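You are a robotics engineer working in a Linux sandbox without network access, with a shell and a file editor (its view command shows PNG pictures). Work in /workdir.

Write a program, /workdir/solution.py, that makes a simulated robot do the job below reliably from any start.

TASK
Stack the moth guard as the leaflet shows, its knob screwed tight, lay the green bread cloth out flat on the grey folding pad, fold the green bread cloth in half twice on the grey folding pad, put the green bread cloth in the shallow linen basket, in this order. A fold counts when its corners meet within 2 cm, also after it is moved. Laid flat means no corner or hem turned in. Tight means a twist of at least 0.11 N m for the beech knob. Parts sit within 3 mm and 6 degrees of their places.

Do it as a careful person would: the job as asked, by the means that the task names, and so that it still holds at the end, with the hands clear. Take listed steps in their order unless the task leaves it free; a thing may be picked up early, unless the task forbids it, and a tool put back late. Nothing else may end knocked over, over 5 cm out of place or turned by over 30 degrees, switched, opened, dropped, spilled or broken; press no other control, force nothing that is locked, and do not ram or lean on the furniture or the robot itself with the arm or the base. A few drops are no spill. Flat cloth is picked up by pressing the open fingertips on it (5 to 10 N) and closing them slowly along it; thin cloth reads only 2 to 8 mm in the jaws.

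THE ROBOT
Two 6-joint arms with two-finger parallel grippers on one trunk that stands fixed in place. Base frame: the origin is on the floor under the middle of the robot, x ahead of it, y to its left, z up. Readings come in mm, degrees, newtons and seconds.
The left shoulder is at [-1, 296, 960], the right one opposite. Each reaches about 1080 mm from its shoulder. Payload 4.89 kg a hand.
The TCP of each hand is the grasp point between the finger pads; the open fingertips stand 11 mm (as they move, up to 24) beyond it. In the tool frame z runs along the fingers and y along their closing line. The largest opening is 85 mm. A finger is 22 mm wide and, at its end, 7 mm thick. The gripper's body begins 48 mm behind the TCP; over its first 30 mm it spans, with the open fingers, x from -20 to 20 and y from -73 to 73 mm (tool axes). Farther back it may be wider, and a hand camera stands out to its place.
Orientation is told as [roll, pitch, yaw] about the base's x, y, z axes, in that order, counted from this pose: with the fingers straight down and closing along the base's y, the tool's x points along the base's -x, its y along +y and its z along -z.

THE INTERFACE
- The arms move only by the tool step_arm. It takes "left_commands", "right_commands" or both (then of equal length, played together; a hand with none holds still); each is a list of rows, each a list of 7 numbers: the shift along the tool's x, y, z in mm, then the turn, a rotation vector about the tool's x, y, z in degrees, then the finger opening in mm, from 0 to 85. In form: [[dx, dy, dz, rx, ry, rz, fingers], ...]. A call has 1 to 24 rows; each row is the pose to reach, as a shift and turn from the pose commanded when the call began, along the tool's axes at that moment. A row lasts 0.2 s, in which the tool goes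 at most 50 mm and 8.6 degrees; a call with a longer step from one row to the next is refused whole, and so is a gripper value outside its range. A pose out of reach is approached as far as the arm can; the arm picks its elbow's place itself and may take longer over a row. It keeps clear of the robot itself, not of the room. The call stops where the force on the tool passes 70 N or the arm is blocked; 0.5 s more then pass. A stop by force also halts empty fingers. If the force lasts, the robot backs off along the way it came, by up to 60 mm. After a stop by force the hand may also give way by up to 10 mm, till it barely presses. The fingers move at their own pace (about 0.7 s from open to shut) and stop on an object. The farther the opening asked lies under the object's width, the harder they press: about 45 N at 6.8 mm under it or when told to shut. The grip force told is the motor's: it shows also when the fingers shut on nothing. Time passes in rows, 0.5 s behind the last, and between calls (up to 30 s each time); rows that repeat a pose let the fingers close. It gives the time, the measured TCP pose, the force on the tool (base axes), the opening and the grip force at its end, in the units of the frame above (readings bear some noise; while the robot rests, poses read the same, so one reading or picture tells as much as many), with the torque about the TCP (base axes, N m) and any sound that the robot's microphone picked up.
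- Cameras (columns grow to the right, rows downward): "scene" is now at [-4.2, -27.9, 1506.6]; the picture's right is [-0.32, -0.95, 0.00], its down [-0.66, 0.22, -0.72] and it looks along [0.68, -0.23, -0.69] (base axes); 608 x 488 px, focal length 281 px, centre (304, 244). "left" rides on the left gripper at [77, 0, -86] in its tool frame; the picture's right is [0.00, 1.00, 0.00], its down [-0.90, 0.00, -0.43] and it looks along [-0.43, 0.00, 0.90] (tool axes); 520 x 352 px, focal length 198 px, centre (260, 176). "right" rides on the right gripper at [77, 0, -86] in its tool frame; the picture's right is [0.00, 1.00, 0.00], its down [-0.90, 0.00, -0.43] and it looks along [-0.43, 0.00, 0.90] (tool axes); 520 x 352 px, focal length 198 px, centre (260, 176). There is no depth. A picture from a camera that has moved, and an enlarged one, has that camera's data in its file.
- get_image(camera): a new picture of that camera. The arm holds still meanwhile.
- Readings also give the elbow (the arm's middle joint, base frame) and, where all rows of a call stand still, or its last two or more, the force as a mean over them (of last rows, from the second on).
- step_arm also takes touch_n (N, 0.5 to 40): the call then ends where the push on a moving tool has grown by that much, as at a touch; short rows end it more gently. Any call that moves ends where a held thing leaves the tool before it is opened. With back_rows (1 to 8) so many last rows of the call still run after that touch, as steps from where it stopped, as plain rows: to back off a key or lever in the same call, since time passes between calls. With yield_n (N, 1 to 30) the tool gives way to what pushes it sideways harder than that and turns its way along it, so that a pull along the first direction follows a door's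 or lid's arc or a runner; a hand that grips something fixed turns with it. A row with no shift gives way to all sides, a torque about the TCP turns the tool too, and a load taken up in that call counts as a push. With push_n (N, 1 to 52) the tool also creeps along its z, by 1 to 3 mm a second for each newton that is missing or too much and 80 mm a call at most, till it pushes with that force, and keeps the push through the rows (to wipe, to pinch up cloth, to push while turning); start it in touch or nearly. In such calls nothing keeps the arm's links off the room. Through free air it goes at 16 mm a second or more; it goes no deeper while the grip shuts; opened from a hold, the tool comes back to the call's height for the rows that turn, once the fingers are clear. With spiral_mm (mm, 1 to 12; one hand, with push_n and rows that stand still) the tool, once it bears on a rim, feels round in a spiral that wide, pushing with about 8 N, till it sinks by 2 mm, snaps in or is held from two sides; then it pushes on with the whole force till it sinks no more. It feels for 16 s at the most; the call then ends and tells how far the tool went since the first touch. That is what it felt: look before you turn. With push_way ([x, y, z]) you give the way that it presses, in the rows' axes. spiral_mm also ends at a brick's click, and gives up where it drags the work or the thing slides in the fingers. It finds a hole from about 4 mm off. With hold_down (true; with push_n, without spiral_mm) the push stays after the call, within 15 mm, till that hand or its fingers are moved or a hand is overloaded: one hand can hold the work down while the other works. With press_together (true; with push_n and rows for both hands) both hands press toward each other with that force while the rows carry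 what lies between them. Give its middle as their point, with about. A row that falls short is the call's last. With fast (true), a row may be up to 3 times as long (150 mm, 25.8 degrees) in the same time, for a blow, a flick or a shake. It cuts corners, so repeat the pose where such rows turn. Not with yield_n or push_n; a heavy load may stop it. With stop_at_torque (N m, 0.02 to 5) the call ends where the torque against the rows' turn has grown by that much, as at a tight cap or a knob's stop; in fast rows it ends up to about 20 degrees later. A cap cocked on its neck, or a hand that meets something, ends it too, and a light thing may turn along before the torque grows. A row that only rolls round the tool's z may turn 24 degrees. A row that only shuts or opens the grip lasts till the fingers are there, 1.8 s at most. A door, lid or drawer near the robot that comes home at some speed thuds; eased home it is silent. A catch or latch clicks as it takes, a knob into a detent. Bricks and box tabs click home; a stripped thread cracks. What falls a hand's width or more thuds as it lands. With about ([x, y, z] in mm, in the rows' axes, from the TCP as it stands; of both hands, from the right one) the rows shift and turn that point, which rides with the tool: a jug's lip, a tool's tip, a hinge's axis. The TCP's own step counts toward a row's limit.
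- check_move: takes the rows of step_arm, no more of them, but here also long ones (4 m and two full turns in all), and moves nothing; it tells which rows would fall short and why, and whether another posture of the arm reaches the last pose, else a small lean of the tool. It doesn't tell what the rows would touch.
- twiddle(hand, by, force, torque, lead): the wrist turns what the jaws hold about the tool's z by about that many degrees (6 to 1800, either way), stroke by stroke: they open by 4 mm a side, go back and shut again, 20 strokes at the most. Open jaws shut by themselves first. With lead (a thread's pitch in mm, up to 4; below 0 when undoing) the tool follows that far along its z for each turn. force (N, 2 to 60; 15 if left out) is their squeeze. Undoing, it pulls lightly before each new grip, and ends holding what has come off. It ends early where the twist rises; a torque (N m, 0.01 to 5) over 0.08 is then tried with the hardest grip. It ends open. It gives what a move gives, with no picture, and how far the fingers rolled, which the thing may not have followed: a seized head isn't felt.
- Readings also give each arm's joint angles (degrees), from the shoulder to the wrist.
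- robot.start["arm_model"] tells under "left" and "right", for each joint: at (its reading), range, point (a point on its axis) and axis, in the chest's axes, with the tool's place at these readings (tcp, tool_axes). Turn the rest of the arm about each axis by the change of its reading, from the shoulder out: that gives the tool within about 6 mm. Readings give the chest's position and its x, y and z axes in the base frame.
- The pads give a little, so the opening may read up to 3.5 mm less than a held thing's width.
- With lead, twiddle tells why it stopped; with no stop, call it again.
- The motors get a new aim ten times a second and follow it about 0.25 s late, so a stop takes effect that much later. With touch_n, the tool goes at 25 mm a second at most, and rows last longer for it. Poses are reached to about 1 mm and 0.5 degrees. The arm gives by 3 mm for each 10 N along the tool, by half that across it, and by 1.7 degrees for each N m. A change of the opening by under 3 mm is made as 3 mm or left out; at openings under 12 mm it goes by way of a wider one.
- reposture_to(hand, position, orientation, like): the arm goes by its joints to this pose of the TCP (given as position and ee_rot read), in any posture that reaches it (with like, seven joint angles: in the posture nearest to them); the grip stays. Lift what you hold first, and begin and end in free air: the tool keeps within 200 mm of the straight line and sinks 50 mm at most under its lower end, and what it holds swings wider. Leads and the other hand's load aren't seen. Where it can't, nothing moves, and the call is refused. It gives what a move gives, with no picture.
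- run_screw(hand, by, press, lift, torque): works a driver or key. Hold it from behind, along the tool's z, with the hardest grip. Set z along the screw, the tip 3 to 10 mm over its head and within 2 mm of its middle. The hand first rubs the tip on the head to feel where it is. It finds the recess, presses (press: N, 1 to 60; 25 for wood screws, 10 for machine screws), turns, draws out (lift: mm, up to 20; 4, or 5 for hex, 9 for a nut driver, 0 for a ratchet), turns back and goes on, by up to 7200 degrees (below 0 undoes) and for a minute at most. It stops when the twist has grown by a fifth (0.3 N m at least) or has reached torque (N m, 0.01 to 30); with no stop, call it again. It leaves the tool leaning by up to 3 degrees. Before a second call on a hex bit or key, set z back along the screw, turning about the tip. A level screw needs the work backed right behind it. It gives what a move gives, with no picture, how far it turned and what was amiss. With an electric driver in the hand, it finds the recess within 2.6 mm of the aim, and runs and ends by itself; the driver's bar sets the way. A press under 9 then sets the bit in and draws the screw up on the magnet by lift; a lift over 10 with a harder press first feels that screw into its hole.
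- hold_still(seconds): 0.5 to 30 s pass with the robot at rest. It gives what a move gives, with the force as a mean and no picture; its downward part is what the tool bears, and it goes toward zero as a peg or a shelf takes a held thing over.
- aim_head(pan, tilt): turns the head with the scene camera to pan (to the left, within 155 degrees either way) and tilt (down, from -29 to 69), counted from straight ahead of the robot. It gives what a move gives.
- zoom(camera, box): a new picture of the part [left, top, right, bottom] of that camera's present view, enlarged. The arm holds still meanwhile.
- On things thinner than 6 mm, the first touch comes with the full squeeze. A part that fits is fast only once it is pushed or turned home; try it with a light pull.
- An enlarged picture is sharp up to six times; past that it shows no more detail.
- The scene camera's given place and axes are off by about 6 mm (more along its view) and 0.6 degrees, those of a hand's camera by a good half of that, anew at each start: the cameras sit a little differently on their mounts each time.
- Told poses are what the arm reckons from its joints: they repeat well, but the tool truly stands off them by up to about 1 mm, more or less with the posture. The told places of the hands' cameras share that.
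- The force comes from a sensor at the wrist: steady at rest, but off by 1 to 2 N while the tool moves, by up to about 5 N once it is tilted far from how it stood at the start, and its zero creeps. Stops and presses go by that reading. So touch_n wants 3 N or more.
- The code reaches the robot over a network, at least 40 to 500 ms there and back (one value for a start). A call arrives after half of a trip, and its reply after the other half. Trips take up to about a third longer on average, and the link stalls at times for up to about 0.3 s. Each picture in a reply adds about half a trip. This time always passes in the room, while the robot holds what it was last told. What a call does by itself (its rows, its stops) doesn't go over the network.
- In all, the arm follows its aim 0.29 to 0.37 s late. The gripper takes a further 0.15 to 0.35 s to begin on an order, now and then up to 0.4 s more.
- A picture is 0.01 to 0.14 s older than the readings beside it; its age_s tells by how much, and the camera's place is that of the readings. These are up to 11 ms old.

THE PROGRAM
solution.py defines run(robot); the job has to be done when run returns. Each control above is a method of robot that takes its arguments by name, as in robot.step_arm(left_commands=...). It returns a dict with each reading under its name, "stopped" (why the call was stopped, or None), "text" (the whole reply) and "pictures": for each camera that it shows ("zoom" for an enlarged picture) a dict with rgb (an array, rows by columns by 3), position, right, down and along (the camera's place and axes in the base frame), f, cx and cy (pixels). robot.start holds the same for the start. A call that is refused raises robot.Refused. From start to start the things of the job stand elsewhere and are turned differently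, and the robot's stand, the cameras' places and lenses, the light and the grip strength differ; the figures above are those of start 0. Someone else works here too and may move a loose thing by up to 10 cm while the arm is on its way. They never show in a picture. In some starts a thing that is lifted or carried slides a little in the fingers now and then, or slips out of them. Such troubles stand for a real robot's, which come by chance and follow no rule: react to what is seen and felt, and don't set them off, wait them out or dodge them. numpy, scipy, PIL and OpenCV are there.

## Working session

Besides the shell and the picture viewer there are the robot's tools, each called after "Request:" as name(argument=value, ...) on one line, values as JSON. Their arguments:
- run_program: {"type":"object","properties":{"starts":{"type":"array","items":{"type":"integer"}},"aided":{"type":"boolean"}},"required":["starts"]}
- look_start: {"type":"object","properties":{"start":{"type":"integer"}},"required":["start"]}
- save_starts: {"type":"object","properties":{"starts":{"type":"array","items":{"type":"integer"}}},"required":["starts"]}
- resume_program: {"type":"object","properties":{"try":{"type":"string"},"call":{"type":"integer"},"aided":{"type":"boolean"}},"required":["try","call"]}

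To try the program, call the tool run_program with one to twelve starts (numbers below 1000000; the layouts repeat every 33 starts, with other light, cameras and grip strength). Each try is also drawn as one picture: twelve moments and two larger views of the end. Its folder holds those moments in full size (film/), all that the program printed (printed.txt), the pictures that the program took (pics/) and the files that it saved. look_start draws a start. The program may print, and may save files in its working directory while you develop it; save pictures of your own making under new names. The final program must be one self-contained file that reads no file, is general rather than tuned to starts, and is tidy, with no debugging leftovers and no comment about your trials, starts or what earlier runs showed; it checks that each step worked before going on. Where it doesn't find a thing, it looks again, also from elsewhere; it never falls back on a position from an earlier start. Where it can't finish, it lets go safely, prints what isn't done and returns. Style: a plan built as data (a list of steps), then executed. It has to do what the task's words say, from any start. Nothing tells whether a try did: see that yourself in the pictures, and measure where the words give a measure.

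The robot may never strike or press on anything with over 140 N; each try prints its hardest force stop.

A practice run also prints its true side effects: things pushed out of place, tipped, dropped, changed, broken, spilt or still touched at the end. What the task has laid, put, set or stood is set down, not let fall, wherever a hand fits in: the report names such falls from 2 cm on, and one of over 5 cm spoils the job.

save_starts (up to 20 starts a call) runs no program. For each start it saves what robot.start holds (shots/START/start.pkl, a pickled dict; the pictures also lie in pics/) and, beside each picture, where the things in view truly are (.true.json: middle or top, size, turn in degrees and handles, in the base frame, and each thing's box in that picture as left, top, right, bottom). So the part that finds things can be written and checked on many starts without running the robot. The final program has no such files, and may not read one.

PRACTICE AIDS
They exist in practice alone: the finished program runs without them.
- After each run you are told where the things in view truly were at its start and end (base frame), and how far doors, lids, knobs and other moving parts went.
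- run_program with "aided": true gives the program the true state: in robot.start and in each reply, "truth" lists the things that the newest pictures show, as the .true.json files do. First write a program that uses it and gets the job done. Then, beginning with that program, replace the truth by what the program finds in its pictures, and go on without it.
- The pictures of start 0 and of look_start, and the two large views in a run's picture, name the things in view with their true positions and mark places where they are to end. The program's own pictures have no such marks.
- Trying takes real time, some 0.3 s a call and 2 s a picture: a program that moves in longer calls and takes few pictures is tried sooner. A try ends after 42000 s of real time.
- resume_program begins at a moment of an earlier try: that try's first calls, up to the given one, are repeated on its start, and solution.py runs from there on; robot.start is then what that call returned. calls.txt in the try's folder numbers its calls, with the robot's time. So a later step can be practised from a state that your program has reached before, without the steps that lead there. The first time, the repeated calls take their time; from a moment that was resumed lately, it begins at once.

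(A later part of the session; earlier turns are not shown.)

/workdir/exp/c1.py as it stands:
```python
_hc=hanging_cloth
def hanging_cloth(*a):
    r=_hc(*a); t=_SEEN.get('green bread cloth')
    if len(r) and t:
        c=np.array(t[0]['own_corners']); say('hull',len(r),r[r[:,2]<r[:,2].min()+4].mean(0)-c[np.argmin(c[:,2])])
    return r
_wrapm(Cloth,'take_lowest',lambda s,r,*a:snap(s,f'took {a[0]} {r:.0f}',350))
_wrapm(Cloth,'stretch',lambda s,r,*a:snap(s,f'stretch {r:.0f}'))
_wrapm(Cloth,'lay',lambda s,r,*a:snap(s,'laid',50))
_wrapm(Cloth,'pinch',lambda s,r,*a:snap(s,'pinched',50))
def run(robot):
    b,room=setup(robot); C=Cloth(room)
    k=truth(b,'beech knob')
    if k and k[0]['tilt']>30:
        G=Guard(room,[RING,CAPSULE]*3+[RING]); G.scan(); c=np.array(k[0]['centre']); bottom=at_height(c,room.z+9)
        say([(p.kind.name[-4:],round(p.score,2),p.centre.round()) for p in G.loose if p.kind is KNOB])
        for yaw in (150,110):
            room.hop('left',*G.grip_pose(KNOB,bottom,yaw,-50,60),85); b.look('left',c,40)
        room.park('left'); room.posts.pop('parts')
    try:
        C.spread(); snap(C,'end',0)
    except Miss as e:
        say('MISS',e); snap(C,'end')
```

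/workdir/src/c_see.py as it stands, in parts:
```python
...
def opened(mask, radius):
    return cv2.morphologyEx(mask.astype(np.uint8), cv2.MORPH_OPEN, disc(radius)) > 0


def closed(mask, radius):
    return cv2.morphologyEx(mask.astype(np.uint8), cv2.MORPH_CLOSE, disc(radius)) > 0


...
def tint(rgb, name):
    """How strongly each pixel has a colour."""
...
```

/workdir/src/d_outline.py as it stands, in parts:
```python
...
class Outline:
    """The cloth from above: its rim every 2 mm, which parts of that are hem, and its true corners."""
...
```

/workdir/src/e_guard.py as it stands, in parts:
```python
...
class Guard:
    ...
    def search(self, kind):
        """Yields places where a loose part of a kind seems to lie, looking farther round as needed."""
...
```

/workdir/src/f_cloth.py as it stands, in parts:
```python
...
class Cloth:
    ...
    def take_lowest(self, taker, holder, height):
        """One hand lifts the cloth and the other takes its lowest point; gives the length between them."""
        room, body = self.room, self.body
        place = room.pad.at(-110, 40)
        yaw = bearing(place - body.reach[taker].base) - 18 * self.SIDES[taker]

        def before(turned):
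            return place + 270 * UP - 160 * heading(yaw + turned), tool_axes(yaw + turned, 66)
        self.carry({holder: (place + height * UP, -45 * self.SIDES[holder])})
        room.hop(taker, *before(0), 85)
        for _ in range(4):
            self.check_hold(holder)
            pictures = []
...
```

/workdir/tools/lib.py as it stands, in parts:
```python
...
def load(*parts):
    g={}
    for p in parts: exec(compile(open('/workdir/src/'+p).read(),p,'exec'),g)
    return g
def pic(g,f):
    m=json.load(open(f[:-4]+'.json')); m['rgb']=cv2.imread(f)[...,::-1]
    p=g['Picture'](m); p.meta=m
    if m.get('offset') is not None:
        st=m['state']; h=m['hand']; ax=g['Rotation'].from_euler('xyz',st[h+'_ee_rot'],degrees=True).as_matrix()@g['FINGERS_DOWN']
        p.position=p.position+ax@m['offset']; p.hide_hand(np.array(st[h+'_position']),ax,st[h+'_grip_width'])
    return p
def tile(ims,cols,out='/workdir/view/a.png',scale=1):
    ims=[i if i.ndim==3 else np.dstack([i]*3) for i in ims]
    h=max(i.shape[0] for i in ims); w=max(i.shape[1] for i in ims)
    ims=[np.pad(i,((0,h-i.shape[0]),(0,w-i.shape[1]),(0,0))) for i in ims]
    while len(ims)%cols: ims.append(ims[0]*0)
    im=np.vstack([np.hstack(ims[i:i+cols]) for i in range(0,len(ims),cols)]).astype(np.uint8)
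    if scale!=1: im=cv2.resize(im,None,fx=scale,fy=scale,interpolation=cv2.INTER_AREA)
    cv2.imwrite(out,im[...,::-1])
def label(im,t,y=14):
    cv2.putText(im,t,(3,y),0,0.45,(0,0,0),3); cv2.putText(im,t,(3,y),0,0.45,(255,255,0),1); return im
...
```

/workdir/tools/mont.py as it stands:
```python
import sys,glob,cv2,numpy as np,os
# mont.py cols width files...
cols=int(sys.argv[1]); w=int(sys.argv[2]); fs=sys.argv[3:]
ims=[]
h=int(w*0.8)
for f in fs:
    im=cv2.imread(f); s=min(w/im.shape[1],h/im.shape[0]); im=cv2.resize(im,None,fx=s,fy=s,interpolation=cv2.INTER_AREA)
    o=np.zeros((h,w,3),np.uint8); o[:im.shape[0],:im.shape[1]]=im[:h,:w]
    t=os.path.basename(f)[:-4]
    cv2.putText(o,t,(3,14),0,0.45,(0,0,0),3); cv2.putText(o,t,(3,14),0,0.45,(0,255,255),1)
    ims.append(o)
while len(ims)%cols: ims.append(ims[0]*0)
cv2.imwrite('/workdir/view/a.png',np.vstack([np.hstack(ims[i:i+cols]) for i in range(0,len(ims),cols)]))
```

```bash
cd /workdir && sed -i 's/- 18 \* self.SIDES\[taker\]/- 8 * self.SIDES[taker]/' src/f_cloth.py && cat > tools/dev.sh <<'E'
#!/bin/bash
cd /workdir; tools/mk.sh src/a_base.py src/c_see.py src/d_outline.py src/b_room.py src/e_guard.py src/f_cloth.py src/dev.py exp/common.py "$@"; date
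E
chmod +x tools/dev.sh; tools/dev.sh exp/c1.py
```

```text
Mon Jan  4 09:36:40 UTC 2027
```

Request:
run_program(starts=[0,3,11,12,13,27,28,35], aided=true)

```text
start 0: the program crashed; ended at 40 s after 30 calls; force stops 0; side effects: none; picture: runs/017_start0/film.png
truly, at the start (base frame, mm): moth guard foot middle [761.0, -116.0, 822.0], turned -96.0 degrees; cedar ring middle [662.0, 85.0, 754.0], turned 116.0 degrees; lavender capsule middle [777.0, -36.0, 761.0], turned -61.0 degrees; cedar ring middle [609.0, -9.0, 754.0], turned -119.0 degrees; lavender capsule middle [892.0, 15.0, 761.0], turned -96.0 degrees; cedar ring middle [740.0, 32.0, 757.0], turned -96.0 degrees; lavender capsule middle [906.0, -79.0, 761.0], turned -84.0 degrees; cedar ring middle [674.0, -121.0, 757.0], turned 64.0 degrees; beech knob middle [835.0, -121.0, 763.0], turned -119.0 degrees; green bread cloth middle [778.0, -380.0, 767.0], its own corners [[874.0, -388.0, 757.0], [796.0, -458.0, 743.0], [716.0, -422.0, 754.0], [815.0, -299.0, 773.0]], 22% lying open; grey folding pad top [775.0, -399.0, 742.0], turned -96.0 degrees; basket top [708.0, -753.0, 747.0], turned -87.0 degrees; moth guard board middle [768.0, -51.0, 746.0], turned -96.0 degrees
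truly, at the end (base frame, mm): moth guard foot middle [761.0, -116.0, 822.0], turned -96.0 degrees; cedar ring middle [662.0, 85.0, 754.0], turned 116.0 degrees; lavender capsule middle [777.0, -36.0, 761.0], turned -61.0 degrees; cedar ring middle [609.0, -9.0, 754.0], turned -119.0 degrees; lavender capsule middle [892.0, 15.0, 761.0], turned -96.0 degrees; cedar ring middle [740.0, 32.0, 757.0], turned -96.0 degrees; lavender capsule middle [906.0, -79.0, 761.0], turned -84.0 degrees; cedar ring middle [674.0, -121.0, 757.0], turned 64.0 degrees; beech knob middle [835.0, -121.0, 763.0], turned -119.0 degrees; green bread cloth middle [778.0, -380.0, 767.0], its own corners [[874.0, -388.0, 757.0], [796.0, -458.0, 743.0], [716.0, -422.0, 754.0], [815.0, -299.0, 773.0]], 22% lying open; basket top [708.0, -753.0, 747.0], turned -87.0 degrees; yellow hand towel middle [1027.0, -987.0, 1175.0], its own corners [[892.0, -976.0, 1049.0], [1153.0, -1014.0, 1051.0], [1153.0, -990.0, 1054.0], [898.0, -968.0, 1057.0]], 6% lying open; shallow linen basket middle [708.0, -753.0, 764.0], turned -87.0 degrees
Traceback (most recent call last):
  File "solution.py", line 1363, in run
    b,room=setup(robot); C=Cloth(room)
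           ~~~~~^^^^^^^
  File "solution.py", line 1333, in setup
    room.survey()
    ~~~~~~~~~~~^^
  File "solution.py", line 708, in survey
    raise Miss("the pad with the cloth is not in sight")
<run_path>.Miss: the pad with the cloth is not in sight

start 3: the program ran to its end; ended at 137 s after 65 calls; force stops 0; side effects: lc cloth is still touched; picture: runs/017_start3/film.png
truly, at the start (base frame, mm): moth guard foot middle [765.0, 62.0, 817.0], turned -87.0 degrees; cedar ring middle [629.0, 246.0, 752.0], turned -79.0 degrees; lavender capsule middle [803.0, 198.0, 758.0], turned 12.0 degrees; cedar ring middle [608.0, 138.0, 751.0], turned 63.0 degrees; lavender capsule middle [868.0, 216.0, 758.0], turned -87.0 degrees; cedar ring middle [718.0, 197.0, 754.0], turned -120.0 degrees; lavender capsule middle [889.0, 118.0, 758.0], turned -2.0 degrees; cedar ring middle [618.0, 2.0, 752.0], turned -161.0 degrees; beech knob middle [675.0, 118.0, 759.0], turned -96.0 degrees; green bread cloth middle [842.0, -200.0, 766.0], its own corners [[937.0, -162.0, 744.0], [870.0, -266.0, 740.0], [742.0, -251.0, 740.0], [854.0, -169.0, 771.0]], 20% lying open; grey folding pad top [824.0, -213.0, 739.0], turned -87.0 degrees; basket top [784.0, -616.0, 744.0], turned -72.0 degrees; moth guard board middle [761.0, 129.0, 743.0], turned -87.0 degrees; shallow linen basket middle [784.0, -616.0, 763.0], turned -72.0 degrees
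truly, at the end (base frame, mm): moth guard foot middle [765.0, 62.0, 817.0], turned -87.0 degrees; cedar ring middle [629.0, 246.0, 752.0], turned -79.0 degrees; lavender capsule middle [803.0, 198.0, 758.0], turned 12.0 degrees; cedar ring middle [608.0, 138.0, 751.0], turned 63.0 degrees; lavender capsule middle [868.0, 216.0, 758.0], turned -87.0 degrees; cedar ring middle [718.0, 197.0, 754.0], turned -120.0 degrees; lavender capsule middle [889.0, 118.0, 758.0], turned -2.0 degrees; cedar ring middle [618.0, 2.0, 752.0], turned -161.0 degrees; beech knob middle [675.0, 118.0, 759.0], turned -96.0 degrees; green bread cloth middle [806.0, -74.0, 892.0], its own corners [[786.0, -58.0, 1112.0], [750.0, -102.0, 813.0], [731.0, -30.0, 747.0], [745.0, -181.0, 835.0]], 9% lying open; grey folding pad top [824.0, -213.0, 739.0], turned -87.0 degrees; basket top [784.0, -616.0, 744.0], turned -72.0 degrees; moth guard board middle [761.0, 129.0, 743.0], turned -87.0 degrees

start 11: the program ran to its end; ended at 240 s after 108 calls; force stops 0; side effects: none; picture: runs/017_start11/film.png
truly, at the start (base frame, mm): moth guard foot middle [804.0, -21.0, 827.0], turned -86.0 degrees; cedar ring middle [652.0, 157.0, 755.0], turned 162.0 degrees; lavender capsule middle [834.0, 128.0, 761.0], turned -86.0 degrees; cedar ring middle [648.0, 53.0, 756.0], turned 2.0 degrees; lavender capsule middle [760.0, 56.0, 761.0], turned 78.0 degrees; cedar ring middle [939.0, 48.0, 757.0], turned -117.0 degrees; lavender capsule middle [858.0, 66.0, 761.0], turned -34.0 degrees; cedar ring middle [666.0, -44.0, 757.0], turned -56.0 degrees; beech knob middle [968.0, -34.0, 756.0], turned -100.0 degrees; green bread cloth middle [820.0, -290.0, 761.0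], its own corners [[949.0, -280.0, 743.0], [878.0, -359.0, 742.0], [701.0, -314.0, 742.0], [809.0, -113.0, 774.0]], 36% lying open; grey folding pad top [853.0, -299.0, 741.0], turned -87.0 degrees; basket top [782.0, -666.0, 746.0], turned -89.0 degrees; shallow linen basket middle [782.0, -666.0, 764.0], turned -89.0 degrees; moth guard board middle [800.0, 45.0, 745.0], turned -86.0 degrees
truly, at the end (base frame, mm): moth guard foot middle [804.0, -21.0, 827.0], turned -86.0 degrees; cedar ring middle [652.0, 157.0, 755.0], turned 162.0 degrees; lavender capsule middle [834.0, 128.0, 761.0], turned -86.0 degrees; cedar ring middle [648.0, 53.0, 756.0], turned 2.0 degrees; lavender capsule middle [760.0, 56.0, 761.0], turned 78.0 degrees; cedar ring middle [939.0, 48.0, 757.0], turned -117.0 degrees; lavender capsule middle [858.0, 66.0, 761.0], turned -34.0 degrees; cedar ring middle [666.0, -44.0, 757.0], turned -56.0 degrees; beech knob middle [968.0, -34.0, 756.0], turned -100.0 degrees; green bread cloth middle [767.0, -363.0, 753.0], its own corners [[700.0, -363.0, 745.0], [642.0, -185.0, 742.0], [710.0, -506.0, 746.0], [897.0, -488.0, 742.0]], 34% lying open; grey folding pad top [853.0, -299.0, 741.0], turned -87.0 degrees; basket top [782.0, -666.0, 746.0], turned -89.0 degrees; moth guard leaflet middle [1163.0, -202.0, 874.0], turned -84.0 degrees

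start 12: the program ran to its end; ended at 61 s after 35 calls; force stops 0; side effects: lc cloth is still touched; picture: runs/017_start12/film.png
truly, at the start (base frame, mm): moth guard foot middle [800.0, 90.0, 821.0], turned 15.0 degrees; cedar ring middle [627.0, 226.0, 758.0], turned -84.0 degrees; lavender capsule middle [785.0, 207.0, 762.0], turned -174.0 degrees; cedar ring middle [634.0, 146.0, 758.0], turned -84.0 degrees; lavender capsule middle [860.0, 249.0, 762.0], turned -84.0 degrees; cedar ring middle [706.0, 234.0, 758.0], turned -84.0 degrees; lavender capsule middle [897.0, 163.0, 762.0], turned -91.0 degrees; cedar ring middle [597.0, 65.0, 755.0], turned -109.0 degrees; beech knob middle [887.0, 79.0, 763.0], turned 101.0 degrees; green bread cloth middle [745.0, -182.0, 772.0], its own corners [[836.0, -133.0, 749.0], [761.0, -247.0, 744.0], [649.0, -241.0, 744.0], [786.0, -118.0, 767.0]], 20% lying open; grey folding pad top [826.0, -188.0, 743.0], turned -84.0 degrees; basket top [805.0, -564.0, 748.0], turned -88.0 degrees; moth guard board middle [751.0, 157.0, 747.0], turned -84.0 degrees; shallow linen basket middle [805.0, -564.0, 767.0], turned -88.0 degrees
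truly, at the end (base frame, mm): moth guard foot middle [800.0, 90.0, 821.0], turned 15.0 degrees; cedar ring middle [634.0, 146.0, 758.0], turned -84.0 degrees; cedar ring middle [597.0, 65.0, 755.0], turned -109.0 degrees; green bread cloth middle [710.0, -171.0, 1257.0], its own corners [[791.0, -125.0, 1277.0], [756.0, -212.0, 1126.0], [631.0, -178.0, 1199.0], [752.0, -65.0, 1208.0]], 14% lying open; grey folding pad top [826.0, -188.0, 743.0], turned -84.0 degrees; basket top [805.0, -564.0, 748.0], turned -88.0 degrees; moth guard board middle [751.0, 157.0, 747.0], turned -84.0 degrees

start 13: the program ran to its end; ended at 213 s after 98 calls; force stops 0; side effects: none; picture: runs/017_start13/film.png
truly, at the start (base frame, mm): moth guard foot middle [784.0, -60.0, 827.0], turned -85.0 degrees; cedar ring middle [644.0, 95.0, 754.0], turned -72.0 degrees; lavender capsule middle [811.0, 87.0, 758.0], turned -139.0 degrees; cedar ring middle [624.0, 1.0, 752.0], turned -102.0 degrees; lavender capsule middle [907.0, 109.0, 758.0], turned 1.0 degrees; cedar ring middle [734.0, 90.0, 754.0], turned -85.0 degrees; lavender capsule middle [890.0, 25.0, 758.0], turned -85.0 degrees; cedar ring middle [701.0, -74.0, 754.0], turned -150.0 degrees; beech knob middle [892.0, -55.0, 760.0], turned -85.0 degrees; green bread cloth middle [874.0, -309.0, 762.0], its own corners [[961.0, -269.0, 741.0], [915.0, -359.0, 738.0], [772.0, -381.0, 738.0], [871.0, -215.0, 781.0]], 23% lying open; grey folding pad top [854.0, -330.0, 738.0], turned -85.0 degrees; basket top [812.0, -706.0, 743.0], turned -92.0 degrees; moth guard board middle [778.0, 10.0, 742.0], turned -85.0 degrees; shallow linen basket middle [812.0, -706.0, 762.0], turned -92.0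 degrees
truly, at the end (base frame, mm): moth guard foot middle [784.0, -60.0, 827.0], turned -85.0 degrees; cedar ring middle [644.0, 95.0, 754.0], turned -72.0 degrees; lavender capsule middle [811.0, 87.0, 758.0], turned -139.0 degrees; cedar ring middle [624.0, 1.0, 752.0], turned -102.0 degrees; lavender capsule middle [907.0, 109.0, 758.0], turned 1.0 degrees; cedar ring middle [734.0, 90.0, 754.0], turned -85.0 degrees; lavender capsule middle [890.0, 25.0, 758.0], turned -85.0 degrees; cedar ring middle [701.0, -74.0, 754.0], turned -150.0 degrees; beech knob middle [892.0, -55.0, 760.0], turned -85.0 degrees; green bread cloth middle [824.0, -334.0, 744.0], its own corners [[628.0, -269.0, 738.0], [703.0, -532.0, 753.0], [1046.0, -438.0, 738.0], [864.0, -203.0, 738.0]], 74% lying open; grey folding pad top [854.0, -330.0, 738.0], turned -85.0 degrees; basket top [812.0, -706.0, 743.0], turned -92.0 degrees; moth guard leaflet middle [1120.0, -214.0, 870.0], turned -68.0 degrees

start 27: the program ran to its end; ended at 121 s after 65 calls; force stops 0; side effects: lc cloth is still touched; picture: runs/017_start27/film.png
truly, at the start (base frame, mm): moth guard foot middle [790.0, 21.0, 820.0], turned -86.0 degrees; cedar ring middle [631.0, 175.0, 750.0], turned -127.0 degrees; lavender capsule middle [820.0, 174.0, 754.0], turned -86.0 degrees; cedar ring middle [691.0, 71.0, 750.0], turned -113.0 degrees; lavender capsule middle [896.0, 179.0, 754.0], turned -86.0 degrees; cedar ring middle [788.0, 106.0, 750.0], turned -155.0 degrees; lavender capsule middle [899.0, 66.0, 754.0], turned 37.0 degrees; cedar ring middle [638.0, -43.0, 748.0], turned -70.0 degrees; beech knob middle [925.0, -2.0, 756.0], turned -64.0 degrees; green bread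 cloth middle [851.0, -245.0, 759.0], its own corners [[944.0, -223.0, 736.0], [878.0, -313.0, 736.0], [752.0, -289.0, 736.0], [835.0, -169.0, 784.0]], 23% lying open; grey folding pad top [853.0, -252.0, 735.0], turned -86.0 degrees; basket top [809.0, -629.0, 739.0], turned -90.0 degrees; shallow linen basket middle [809.0, -629.0, 756.0], turned -90.0 degrees; moth guard board middle [785.0, 89.0, 739.0], turned -86.0 degrees
truly, at the end (base frame, mm): moth guard foot middle [790.0, 21.0, 820.0], turned -86.0 degrees; cedar ring middle [631.0, 175.0, 750.0], turned -127.0 degrees; lavender capsule middle [820.0, 174.0, 754.0], turned -86.0 degrees; cedar ring middle [691.0, 71.0, 750.0], turned -113.0 degrees; lavender capsule middle [896.0, 179.0, 754.0], turned -86.0 degrees; cedar ring middle [788.0, 106.0, 750.0], turned -155.0 degrees; lavender capsule middle [899.0, 66.0, 754.0], turned 37.0 degrees; cedar ring middle [638.0, -43.0, 748.0], turned -70.0 degrees; beech knob middle [925.0, -2.0, 756.0], turned -64.0 degrees; green bread cloth middle [749.0, -207.0, 1189.0], its own corners [[728.0, -179.0, 1120.0], [825.0, -158.0, 1006.0], [688.0, -212.0, 1070.0], [687.0, -178.0, 1271.0]], 14% lying open; grey folding pad top [853.0, -252.0, 735.0], turned -86.0 degrees; basket top [809.0, -629.0, 739.0], turned -90.0 degrees; moth guard board middle [785.0, 89.0, 739.0], turned -86.0 degrees

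start 28: the program ran to its end; ended at 165 s after 75 calls; force stops 0; side effects: lc cloth is still touched; picture: runs/017_start28/film.png
truly, at the start (base frame, mm): moth guard foot middle [812.0, 92.0, 835.0], turned -5.0 degrees; cedar ring middle [659.0, 278.0, 764.0], turned -59.0 degrees; lavender capsule middle [878.0, 241.0, 770.0], turned 170.0 degrees; cedar ring middle [707.0, 161.0, 766.0], turned -3.0 degrees; lavender capsule middle [823.0, 173.0, 770.0], turned 21.0 degrees; cedar ring middle [750.0, 244.0, 766.0], turned -87.0 degrees; lavender capsule middle [903.0, 175.0, 770.0], turned -87.0 degrees; cedar ring middle [671.0, 55.0, 766.0], turned 104.0 degrees; beech knob middle [905.0, 107.0, 771.0], turned -65.0 degrees; green bread cloth middle [893.0, -160.0, 774.0], its own corners [[987.0, -129.0, 770.0], [934.0, -227.0, 751.0], [779.0, -188.0, 751.0], [915.0, -20.0, 751.0]], 23% lying open; grey folding pad top [856.0, -178.0, 750.0], turned -87.0 degrees; basket top [809.0, -562.0, 755.0], turned -83.0 degrees; moth guard board middle [791.0, 164.0, 754.0], turned -87.0 degrees
truly, at the end (base frame, mm): moth guard foot middle [812.0, 92.0, 835.0], turned -5.0 degrees; cedar ring middle [659.0, 278.0, 764.0], turned -59.0 degrees; lavender capsule middle [878.0, 241.0, 770.0], turned 170.0 degrees; cedar ring middle [707.0, 161.0, 766.0], turned -3.0 degrees; lavender capsule middle [823.0, 173.0, 770.0], turned 21.0 degrees; cedar ring middle [750.0, 244.0, 766.0], turned -87.0 degrees; lavender capsule middle [903.0, 175.0, 770.0], turned -87.0 degrees; cedar ring middle [671.0, 55.0, 766.0], turned 104.0 degrees; beech knob middle [905.0, 107.0, 771.0], turned -65.0 degrees; green bread cloth middle [736.0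, -168.0, 1334.0], its own corners [[728.0, -126.0, 1358.0], [798.0, -112.0, 1376.0], [743.0, -221.0, 1089.0], [806.0, -116.0, 1284.0]], 10% lying open; grey folding pad top [856.0, -178.0, 750.0], turned -87.0 degrees; basket top [809.0, -562.0, 755.0], turned -83.0 degrees

start 35: the program ran to its end; ended at 156 s after 74 calls; force stops 0; side effects: none; picture: runs/017_start35/film.png
truly, at the start (base frame, mm): moth guard foot middle [757.0, -121.0, 828.0], turned -97.0 degrees; cedar ring middle [661.0, 95.0, 756.0], turned -42.0 degrees; lavender capsule middle [757.0, -31.0, 763.0], turned 110.0 degrees; cedar ring middle [687.0, -37.0, 759.0], turned 77.0 degrees; lavender capsule middle [888.0, 20.0, 763.0], turned -97.0 degrees; cedar ring middle [740.0, 38.0, 759.0], turned -97.0 degrees; lavender capsule middle [879.0, -60.0, 763.0], turned -97.0 degrees; cedar ring middle [640.0, -157.0, 759.0], turned 170.0 degrees; beech knob middle [865.0, -139.0, 765.0], turned -97.0 degrees; green bread cloth middle [723.0, -377.0, 768.0], its own corners [[824.0, -370.0, 745.0], [741.0, -442.0, 744.0], [617.0, -384.0, 744.0], [751.0, -319.0, 774.0]], 22% lying open; basket top [654.0, -794.0, 748.0], turned -97.0 degrees; shallow linen basket middle [654.0, -794.0, 765.0], turned -97.0 degrees
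truly, at the end (base frame, mm): moth guard foot middle [757.0, -121.0, 828.0], turned -97.0 degrees; cedar ring middle [661.0, 95.0, 756.0], turned -42.0 degrees; lavender capsule middle [757.0, -31.0, 763.0], turned 110.0 degrees; cedar ring middle [687.0, -37.0, 759.0], turned 77.0 degrees; lavender capsule middle [888.0, 20.0, 763.0], turned -97.0 degrees; cedar ring middle [740.0, 38.0, 759.0], turned -97.0 degrees; lavender capsule middle [879.0, -60.0, 763.0], turned -97.0 degrees; cedar ring middle [642.0, -152.0, 759.0], turned 172.0 degrees; beech knob middle [865.0, -139.0, 765.0], turned -97.0 degrees; green bread cloth middle [751.0, -402.0, 748.0], its own corners [[579.0, -246.0, 745.0], [866.0, -259.0, 745.0], [863.0, -556.0, 744.0], [587.0, -587.0, 760.0]], 84% lying open; grey folding pad top [770.0, -399.0, 743.0], turned -97.0 degrees; basket top [654.0, -794.0, 748.0], turned -97.0 degrees; moth guard leaflet middle [1096.0, -304.0, 876.0], turned -103.0 degrees
```

```bash
cd /workdir; for s in 0 3 11 12 13 27 28 35; do echo "== $s"; cut -c1-210 runs/017_start$s/log.txt | sed 's/grey folding //; s/np.float64//g'; done
```

```text
== 0
[  15|13|12s] offset [0.4,-1.5,3.5] [-0.6,3.9,1.1]
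== 3
[  16|13|11s] offset [-2.8,0.3,-0.7] [0.6,-2.1,-0.3]
[  39|22|34s] pad [827,-217.9,739.6] 0.45 [3,-4.9,0.6] 0.00 -2.00
[  39|22|34s] basket [784.3,-616.6,785.6] 0.62 [0.3,-0.6,41.6] 0.00 12.00
[ 148|35|63s] hull 1105 [-38,19.8,-7]
[ 201|37|72s] took left 154 open 0.14 [[-54,2,403],[-86,-17,402],[-160,14,429],[-90,58,560]] l:0/21 w2.4 g10.4 r:3/37 w4.3 g41.6
[ 274|48|90s] hull 27660 [2,-9.2,21.4]
[ 315|50|99s] took right 408 open 0.07 [[-97,29,653],[-79,75,360],[-110,40,206],[-158,6,364]] l:0/18 w2.4 g10.7 r:2/37 w2.9 g5.3
[ 347|53|106s] stretch 465 open 0.19 [[-234,115,293],[-53,-84,118],[69,-267,288],[-91,-87,93]] l:0/18 w2.4 g9.9 r:2/36 w2.4 g5.2
[ 372|55|111s] laid open 0.40 [[-153,181,2],[-79,-107,0],[163,-183,11],[-149,-137,2]] l:0/18 w2.4 g10.2 r:2/32 w2.4 g5.4
[ 446|62|131s] pinched open 0.39 [[-154,180,3],[-78,-105,0],[132,-218,0],[-150,-136,15]] l:0/17 w2.4 g9.9 r:3/36 w1.9 g6.3
[ 465|64|137s] STOP step_arm stopped in row 8 (right hand): the held thing left the tool; the commanded pose is now the measured one
[ 465|64|137s] MISS stopped in row 8 (right hand): the held thing left the tool; the commanded pose is now the measured one
[ 466|65|137s] end open 0.10 [[-33,162,372],[-77,185,72],[-87,188,9],[-60,74,83]] l:0/16 w2.4 g10.0 r:0/336 w0.4 g0.0
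== 11
[  15|13|10s] offset [2.2,-0.7,3.7] [-1.6,0.5,4.7]
[  38|22|35s] pad [854.7,-300.5,740.4] 0.58 [1.7,-1.5,-0.6] 0.00 -2.00
[  38|22|35s] basket [784.2,-664,786.4] 0.67 [2.2,2,40.4] 1.00 12.00
[  43|24|40s] [('knob', 0.79, array([969., -35., 760.])), ('knob', 0.42, array([ 835., -242.,  760.])), ('knob', 0.41, array([571.,  55., 760.])), ('knob', 0.36, array([690., 305., 760.]))]
[ 165|44|94s] hull 75795 [-3.9,8.6,4]
[ 191|46|100s] took left 250 open 0.14 [[-51,42,303],[-120,56,267],[-141,29,330],[-99,130,415]] l:1/26 w2.4 g23.7 r:3/151 w3.2 g23.7
[ 278|57|120s] hull 50078 [-33.7,9.4,34.1]
[ 316|59|128s] took right 365 open 0.12 [[-95,26,386],[-122,53,635],[-110,-13,378],[-139,-1,239]] l:1/24 w2.4 g24.0 r:3/53 w1.9 g8.5
[ 434|70|152s] hull 20933 [38.1,-9.3,43.7]
[ 479|72|161s] took left 347 open 0.12 [[-121,31,342],[-31,62,295],[-91,33,435],[-146,28,614]] l:1/23 w2.9 g4.5 r:3/53 w1.9 g8.3
[ 557|83|180s] hull 28488 [-67.7,-19.6,45.3]
[ 574|85|184s] took right 315 open 0.13 [[-93,23,413],[-100,32,632],[-112,71,386],[-88,-3,280]] l:1/22 w2.9 g5.1 r:3/77 w1.9 g23.9
[ 614|88|193s] stretch 423 open 0.17 [[-133,-20,91],[-241,119,286],[-76,-122,171],[58,-263,243]] l:1/24 w2.9 g4.9 r:3/76 w1.9 g24.0
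[ 636|90|198s] laid open 0.44 [[-201,-81,6],[-156,194,2],[-98,-146,2],[107,-215,3]] l:1/26 w3.2 g5.0 r:3/67 w1.9 g23.6
[ 690|97|215s] pinched open 0.46 [[-202,-83,5],[-156,193,2],[-109,-137,14],[100,-183,3]] l:1/25 w2.9 g5.2 r:2/36 w3.5 g24.3
[ 713|100|220s] stretch 289 open 0.15 [[-21,-96,262],[-45,151,356],[-15,-174,382],[55,-177,185]] l:1/26 w2.9 g4.8 r:2/37 w3.5 g23.6
[ 742|103|228s] laid open 0.33 [[-157,-57,5],[-191,138,2],[-151,-197,19],[31,-189,2]] l:1/27 w2.9 g5.0 r:2/36 w3.5 g23.4
[ 756|108|239s] end open 0.34 [[-158,-54,5],[-206,127,2],[-155,-198,6],[32,-189,2]]
== 12
[  17|13|10s] offset [0.2,-1.7,0.1] [9.2,-4.5,-4.9]
[  39|21|33s] pad [827.5,-187.3,743.5] 0.46 [1.5,0.7,0.5] 0.00 -2.00
[  39|21|33s] basket [807.2,-562,789.5] 0.61 [2.2,2,41.5] -1.00 14.00
[ 170|34|61s] hull 22 [-17.6,0.7,34.5]
[ 170|34|61s] MISS the cloth does not hang from the hand
[ 174|35|61s] end open 0.14 [[-30,66,534],[-75,-18,382],[-193,31,456],[-62,129,464]] r:0/83 w6.5 g22.0
== 13
[  17|13|11s] offset [-4.4,-0.9,3.7] [2.8,1.5,-7.3]
[  40|21|34s] pad [849.8,-331,737.4] 0.38 [-4.2,-1,-0.6] 0.00 -2.00
[  40|21|34s] basket [808.1,-705.8,783.4] 0.62 [-3.9,0.2,40.4] 0.00 10.00
[ 126|34|65s] hull 132490 [52.7,-57.8,8.3]
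[ 163|36|74s] took left 292 open 0.13 [[-105,74,229],[-50,-25,232],[-135,-23,380],[-115,45,371]] l:0/57 w36.0 g17.5 r:3/167 w2.4 g12.1
[ 253|47|94s] hull 16756 [-72.2,-54.4,-4.1]
[ 280|49|101s] took right 310 open 0.09 [[-135,91,658],[-127,61,597],[-26,88,333],[-170,17,391]] l:0/58 w35.1 g16.7 r:2/74 w2.4 g34.3
[ 402|60|123s] hull 6597 [-60.7,63.5,-10.5]
[ 424|62|128s] took left 295 open 0.09 [[-137,77,351],[-104,51,350],[-74,17,578],[-161,73,637]] l:1/23 w1.5 g34.9 r:3/62 w2.4 g34.3
[ 495|73|147s] hull 27276 [18.6,-25.7,46.9]
[ 530|75|155s] took right 359 open 0.09 [[-126,61,645],[-111,76,371],[-131,29,230],[-173,41,386]] l:0/27 w1.3 g35.0 r:2/64 w2.4 g14.7
[ 563|78|163s] stretch 436 open 0.14 [[-248,123,327],[-100,-36,88],[74,-281,281],[-67,-59,115]] l:0/27 w1.3 g34.7 r:2/64 w2.4 g14.4
[ 582|80|168s] laid open 0.46 [[-168,188,36],[-174,-103,11],[139,-218,1],[-116,-106,1]] l:0/26 w1.3 g34.3 r:2/64 w2.4 g14.3
[ 655|87|188s] pinched open 0.42 [[-168,188,37],[-162,-98,20],[137,-207,1],[-118,-103,3]] l:0/27 w1.3 g34.9 r:1/23 w2.8 g5.5
[ 675|90|193s] stretch 258 open 0.11 [[-58,144,391],[-2,-145,392],[34,-130,43],[-58,114,138]] l:0/26 w1.3 g34.4 r:1/22 w2.4 g5.3
[ 705|93|201s] laid open 0.69 [[-192,112,38],[-138,-171,29],[186,-124,1],[25,126,1]] l:0/26 w1.3 g35.0 r:1/21 w2.4 g4.7
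[ 719|98|212s] end open 0.74 [[-216,81,1],[-164,-187,16],[186,-124,1],[25,126,1]]
== 27
[  18|13|12s] offset [2.2,-0.9,-3.9] [2.4,1.1,0.1]
[  49|25|42s] pad [851.7,-249.4,734.5] 0.43 [-1.3,2.6,-0.5] 0.00 -2.00
[  49|25|42s] basket [806.4,-624.2,780.5] 0.63 [-2.6,4.8,41.5] 0.00 11.00
[ 154|38|72s] hull 71121 [-132.2,19.4,16.2]
[ 235|46|86s] hull 73749 [-132.8,17.2,16]
[ 317|54|100s] hull 69955 [-80.9,3.5,21.8]
[ 401|62|114s] hull 74999 [-55.4,2,21.8]
[ 438|64|121s] MISS the lowest corner of the cloth eludes the jaws
[ 439|65|121s] end open 0.14 [[-120,79,386],[-22,96,272],[-161,49,336],[-159,83,536]] r:3/65 w3.5 g30.1
== 28
[  18|13|12s] offset [-2.2,-2.3,0.9] [-0.4,-0.5,-0.5]
[  45|22|40s] pad [851.6,-177.1,749.7] 0.35 [-4.4,0.9,-0.3] 1.00 -2.00
[  45|22|40s] basket [806.1,-557.8,795.7] 0.41 [-2.9,4.2,40.7] 0.00 11.00
[ 142|35|70s] hull 92436 [21.3,-9.5,8.6]
[ 193|37|80s] took left 284 open 0.17 [[-19,5,256],[4,-24,258],[-164,64,433],[-150,74,397]] l:0/14 w3.5 g13.2 r:2/120 w2.4 g40.5
[ 310|48|102s] hull 6085 [3.5,33.2,-7.8]
[ 357|50|111s] took right 301 open 0.09 [[-108,40,635],[-73,41,631],[-128,-12,348],[-132,45,389]] l:0/15 w3.5 g12.6 r:2/62 w2.0 g5.9
[ 459|61|135s] hull 42718 [-0.3,-1.9,29.2]
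[ 486|63|141s] took left 394 open 0.07 [[-81,35,210],[-27,45,389],[-139,25,695],[-127,19,376]] l:0/47 w7.7 g29.0 r:2/56 w2.0 g6.2
[ 613|74|163s] hull 18 [-1.5,-0.1,9.1]
[ 613|74|163s] MISS the cloth does not hang from the hand
[ 618|75|163s] end open 0.10 [[-120,60,608],[-49,69,626],[-111,-36,339],[-41,64,535]] l:0/47 w4.0 g41.7
== 35
[  15|13|11s] offset [0,1.3,1.7] [-3.6,-3.1,1.3]
[  35|22|33s] pad [769.3,-397.1,743] 0.50 [-0.7,1.9,0] 1.00 -2.00
[  35|22|33s] basket [655.8,-785.9,789] 0.52 [1.8,8.1,41] 0.00 8.00
[ 153|35|62s] hull 24711 [0.8,1,4.2]
[ 202|37|71s] took left 214 open 0.12 [[-111,87,307],[-64,58,329],[-131,28,353],[-127,77,508]] l:0/27 w2.4 g7.5 r:3/52 w8.2 g9.7
[ 290|48|89s] hull 69871 [-4.5,1.6,5.4]
[ 324|50|98s] took right 402 open 0.10 [[-125,49,628],[-88,77,387],[-66,2,230],[-117,64,375]] l:0/28 w2.4 g7.3 r:2/27 w2.7 g5.0
[ 365|53|105s] stretch 465 open 0.13 [[-266,141,312],[-87,-39,94],[69,-258,309],[-91,-80,101]] l:0/28 w2.4 g7.0 r:2/25 w2.7 g5.5
[ 385|55|110s] laid open 0.43 [[-184,208,22],[-144,-85,1],[147,-190,21],[-163,-135,3]] l:0/29 w2.4 g7.2 r:2/26 w2.7 g5.5
[ 450|62|130s] pinched open 0.44 [[-185,207,23],[-131,-93,1],[164,-146,1],[-162,-119,21]] l:0/29 w2.7 g8.3 r:1/16 w2.7 g9.4
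[ 471|65|136s] stretch 286 open 0.12 [[-63,159,377],[-20,168,118],[2,-136,44],[-9,-167,391]] l:0/28 w2.7 g9.1 r:3/31 w2.4 g9.3
[ 500|68|143s] laid open 0.78 [[-202,134,26],[82,148,2],[109,-148,1],[-148,-189,28]] l:0/31 w2.4 g7.4 r:3/32 w2.4 g9.0
[ 512|74|156s] end open 0.84 [[-205,130,2],[82,147,2],[110,-148,1],[-161,-208,17]]
```

```bash
cd /workdir && cat > /tmp/t.py <<'E'
import sys; sys.path.insert(0,'tools')
from lib import *
g=load('a_base.py','c_see.py','d_outline.py'); globals().update(g)
ims=[]
for s,n in ((3,48),(11,57),(11,70),(12,34),(27,38),(28,74)):
    for k in (n-4,n-2,n):
        f=glob.glob(f'runs/017_start{s}/p{k:03d}_*.png')[0]; p=pic(g,f)
        green=tint(p.rgb,'green'); m=closed(opened(green-np.median(green[p.free])>0.13,1)&p.free,6)
        im=p.rgb.copy(); im[m^ndimage.binary_erosion(m)]=(255,0,0); im[p.free^ndimage.binary_erosion(p.free)]=(0,0,255)
        ims.append(label(np.ascontiguousarray(im[::-1,::-1][:260,130:390]),f'{s} {k}'))
tile(ims,6)
E
python3 /tmp/t.py
```

```text
(no output)
```

View /workdir/view/a.png

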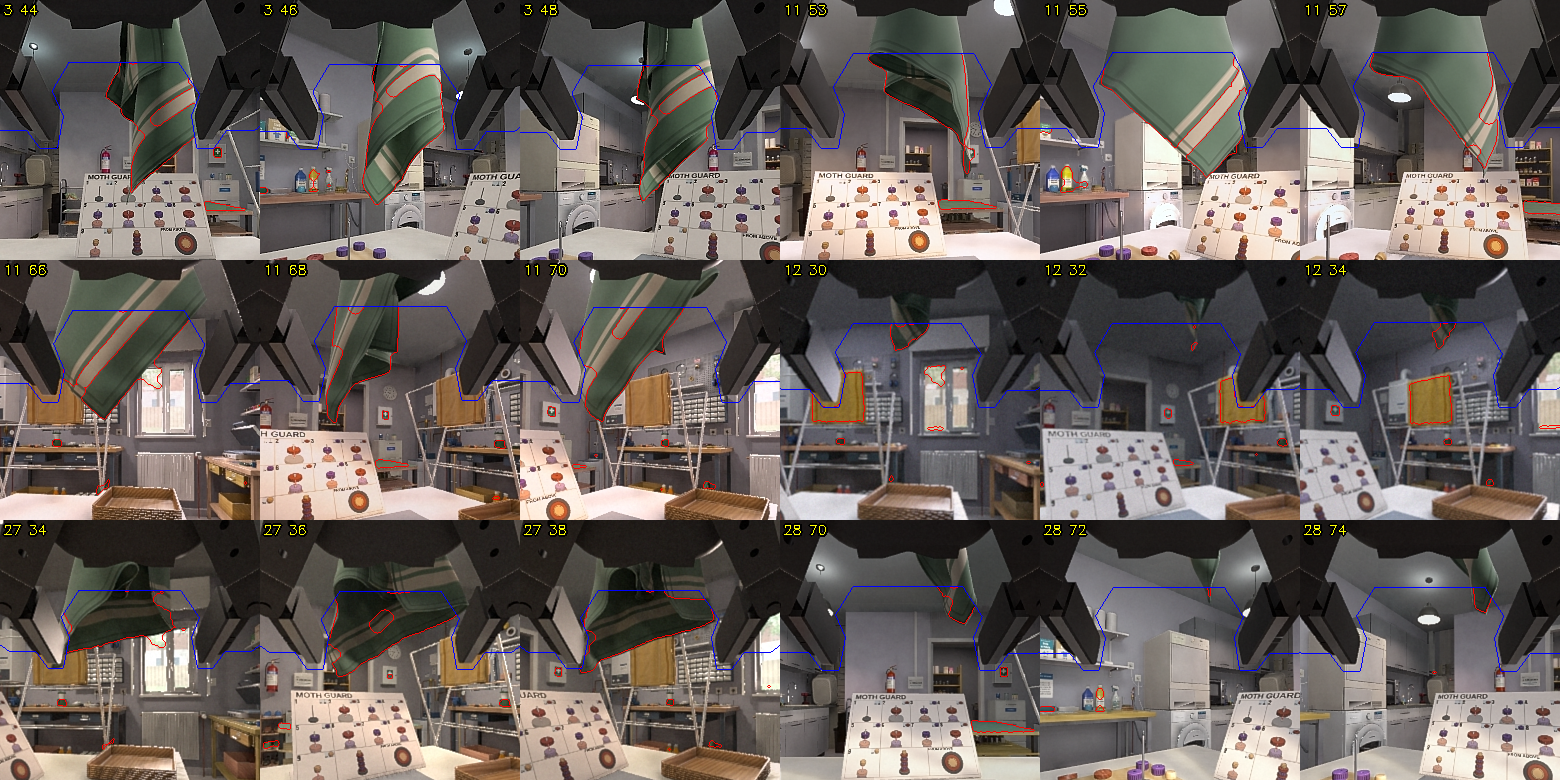

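```bash
cd /workdir && cat > tools/tops.py <<'E'
import sys; sys.path.insert(0,'/workdir/tools')
from lib import *
g=load('a_base.py','c_see.py','d_outline.py'); globals().update(g)
# tops.py cols scale files...
ims=[]
for f in sys.argv[3:]:
    p=pic(g,f); d=os.path.dirname(f)
    import re
    c=np.array(eval(re.search(r'grey folding pad (\[.*?\])',open(d+'/log.txt').read()).group(1)))
    o=Outline(p,c+[0,0,5]); im=o.plan.rgb.copy()
    P=lambda q:tuple(np.rint(q-o.plan.origin).astype(int).tolist())
    if o.area>3000:
        for q,h in list(zip(o.rim,o.hem))[::2]: cv2.circle(im,P(q),1,(255,0,0) if h>0.035 else (0,0,255),-1)
        for k in o.corners: cv2.circle(im,P(k.tip),9,(255,255,0),2)
    im=np.ascontiguousarray(im.transpose(1,0,2)[::-1,::-1][60:-60,60:-60])
    ims.append(label(cv2.resize(im,None,fx=float(sys.argv[2]),fy=float(sys.argv[2]),interpolation=cv2.INTER_AREA),d.split('start')[1]+' '+os.path.basename(f)[1:4]))
tile(ims,int(sys.argv[1]))
E
python3 tools/tops.py 4 0.65 runs/017_start3/p058_rz.png $(for s in 11 13 35; do ls runs/017_start$s/p*_rz.png | tail -2; done); cp view/a.png view/b.png; python3 tools/mont.py 5 300 $(for s in 35 13 3; do ls runs/017_start$s/p*_sz.png | tail -6 | head -5; done)
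```

```text
(no output)
```

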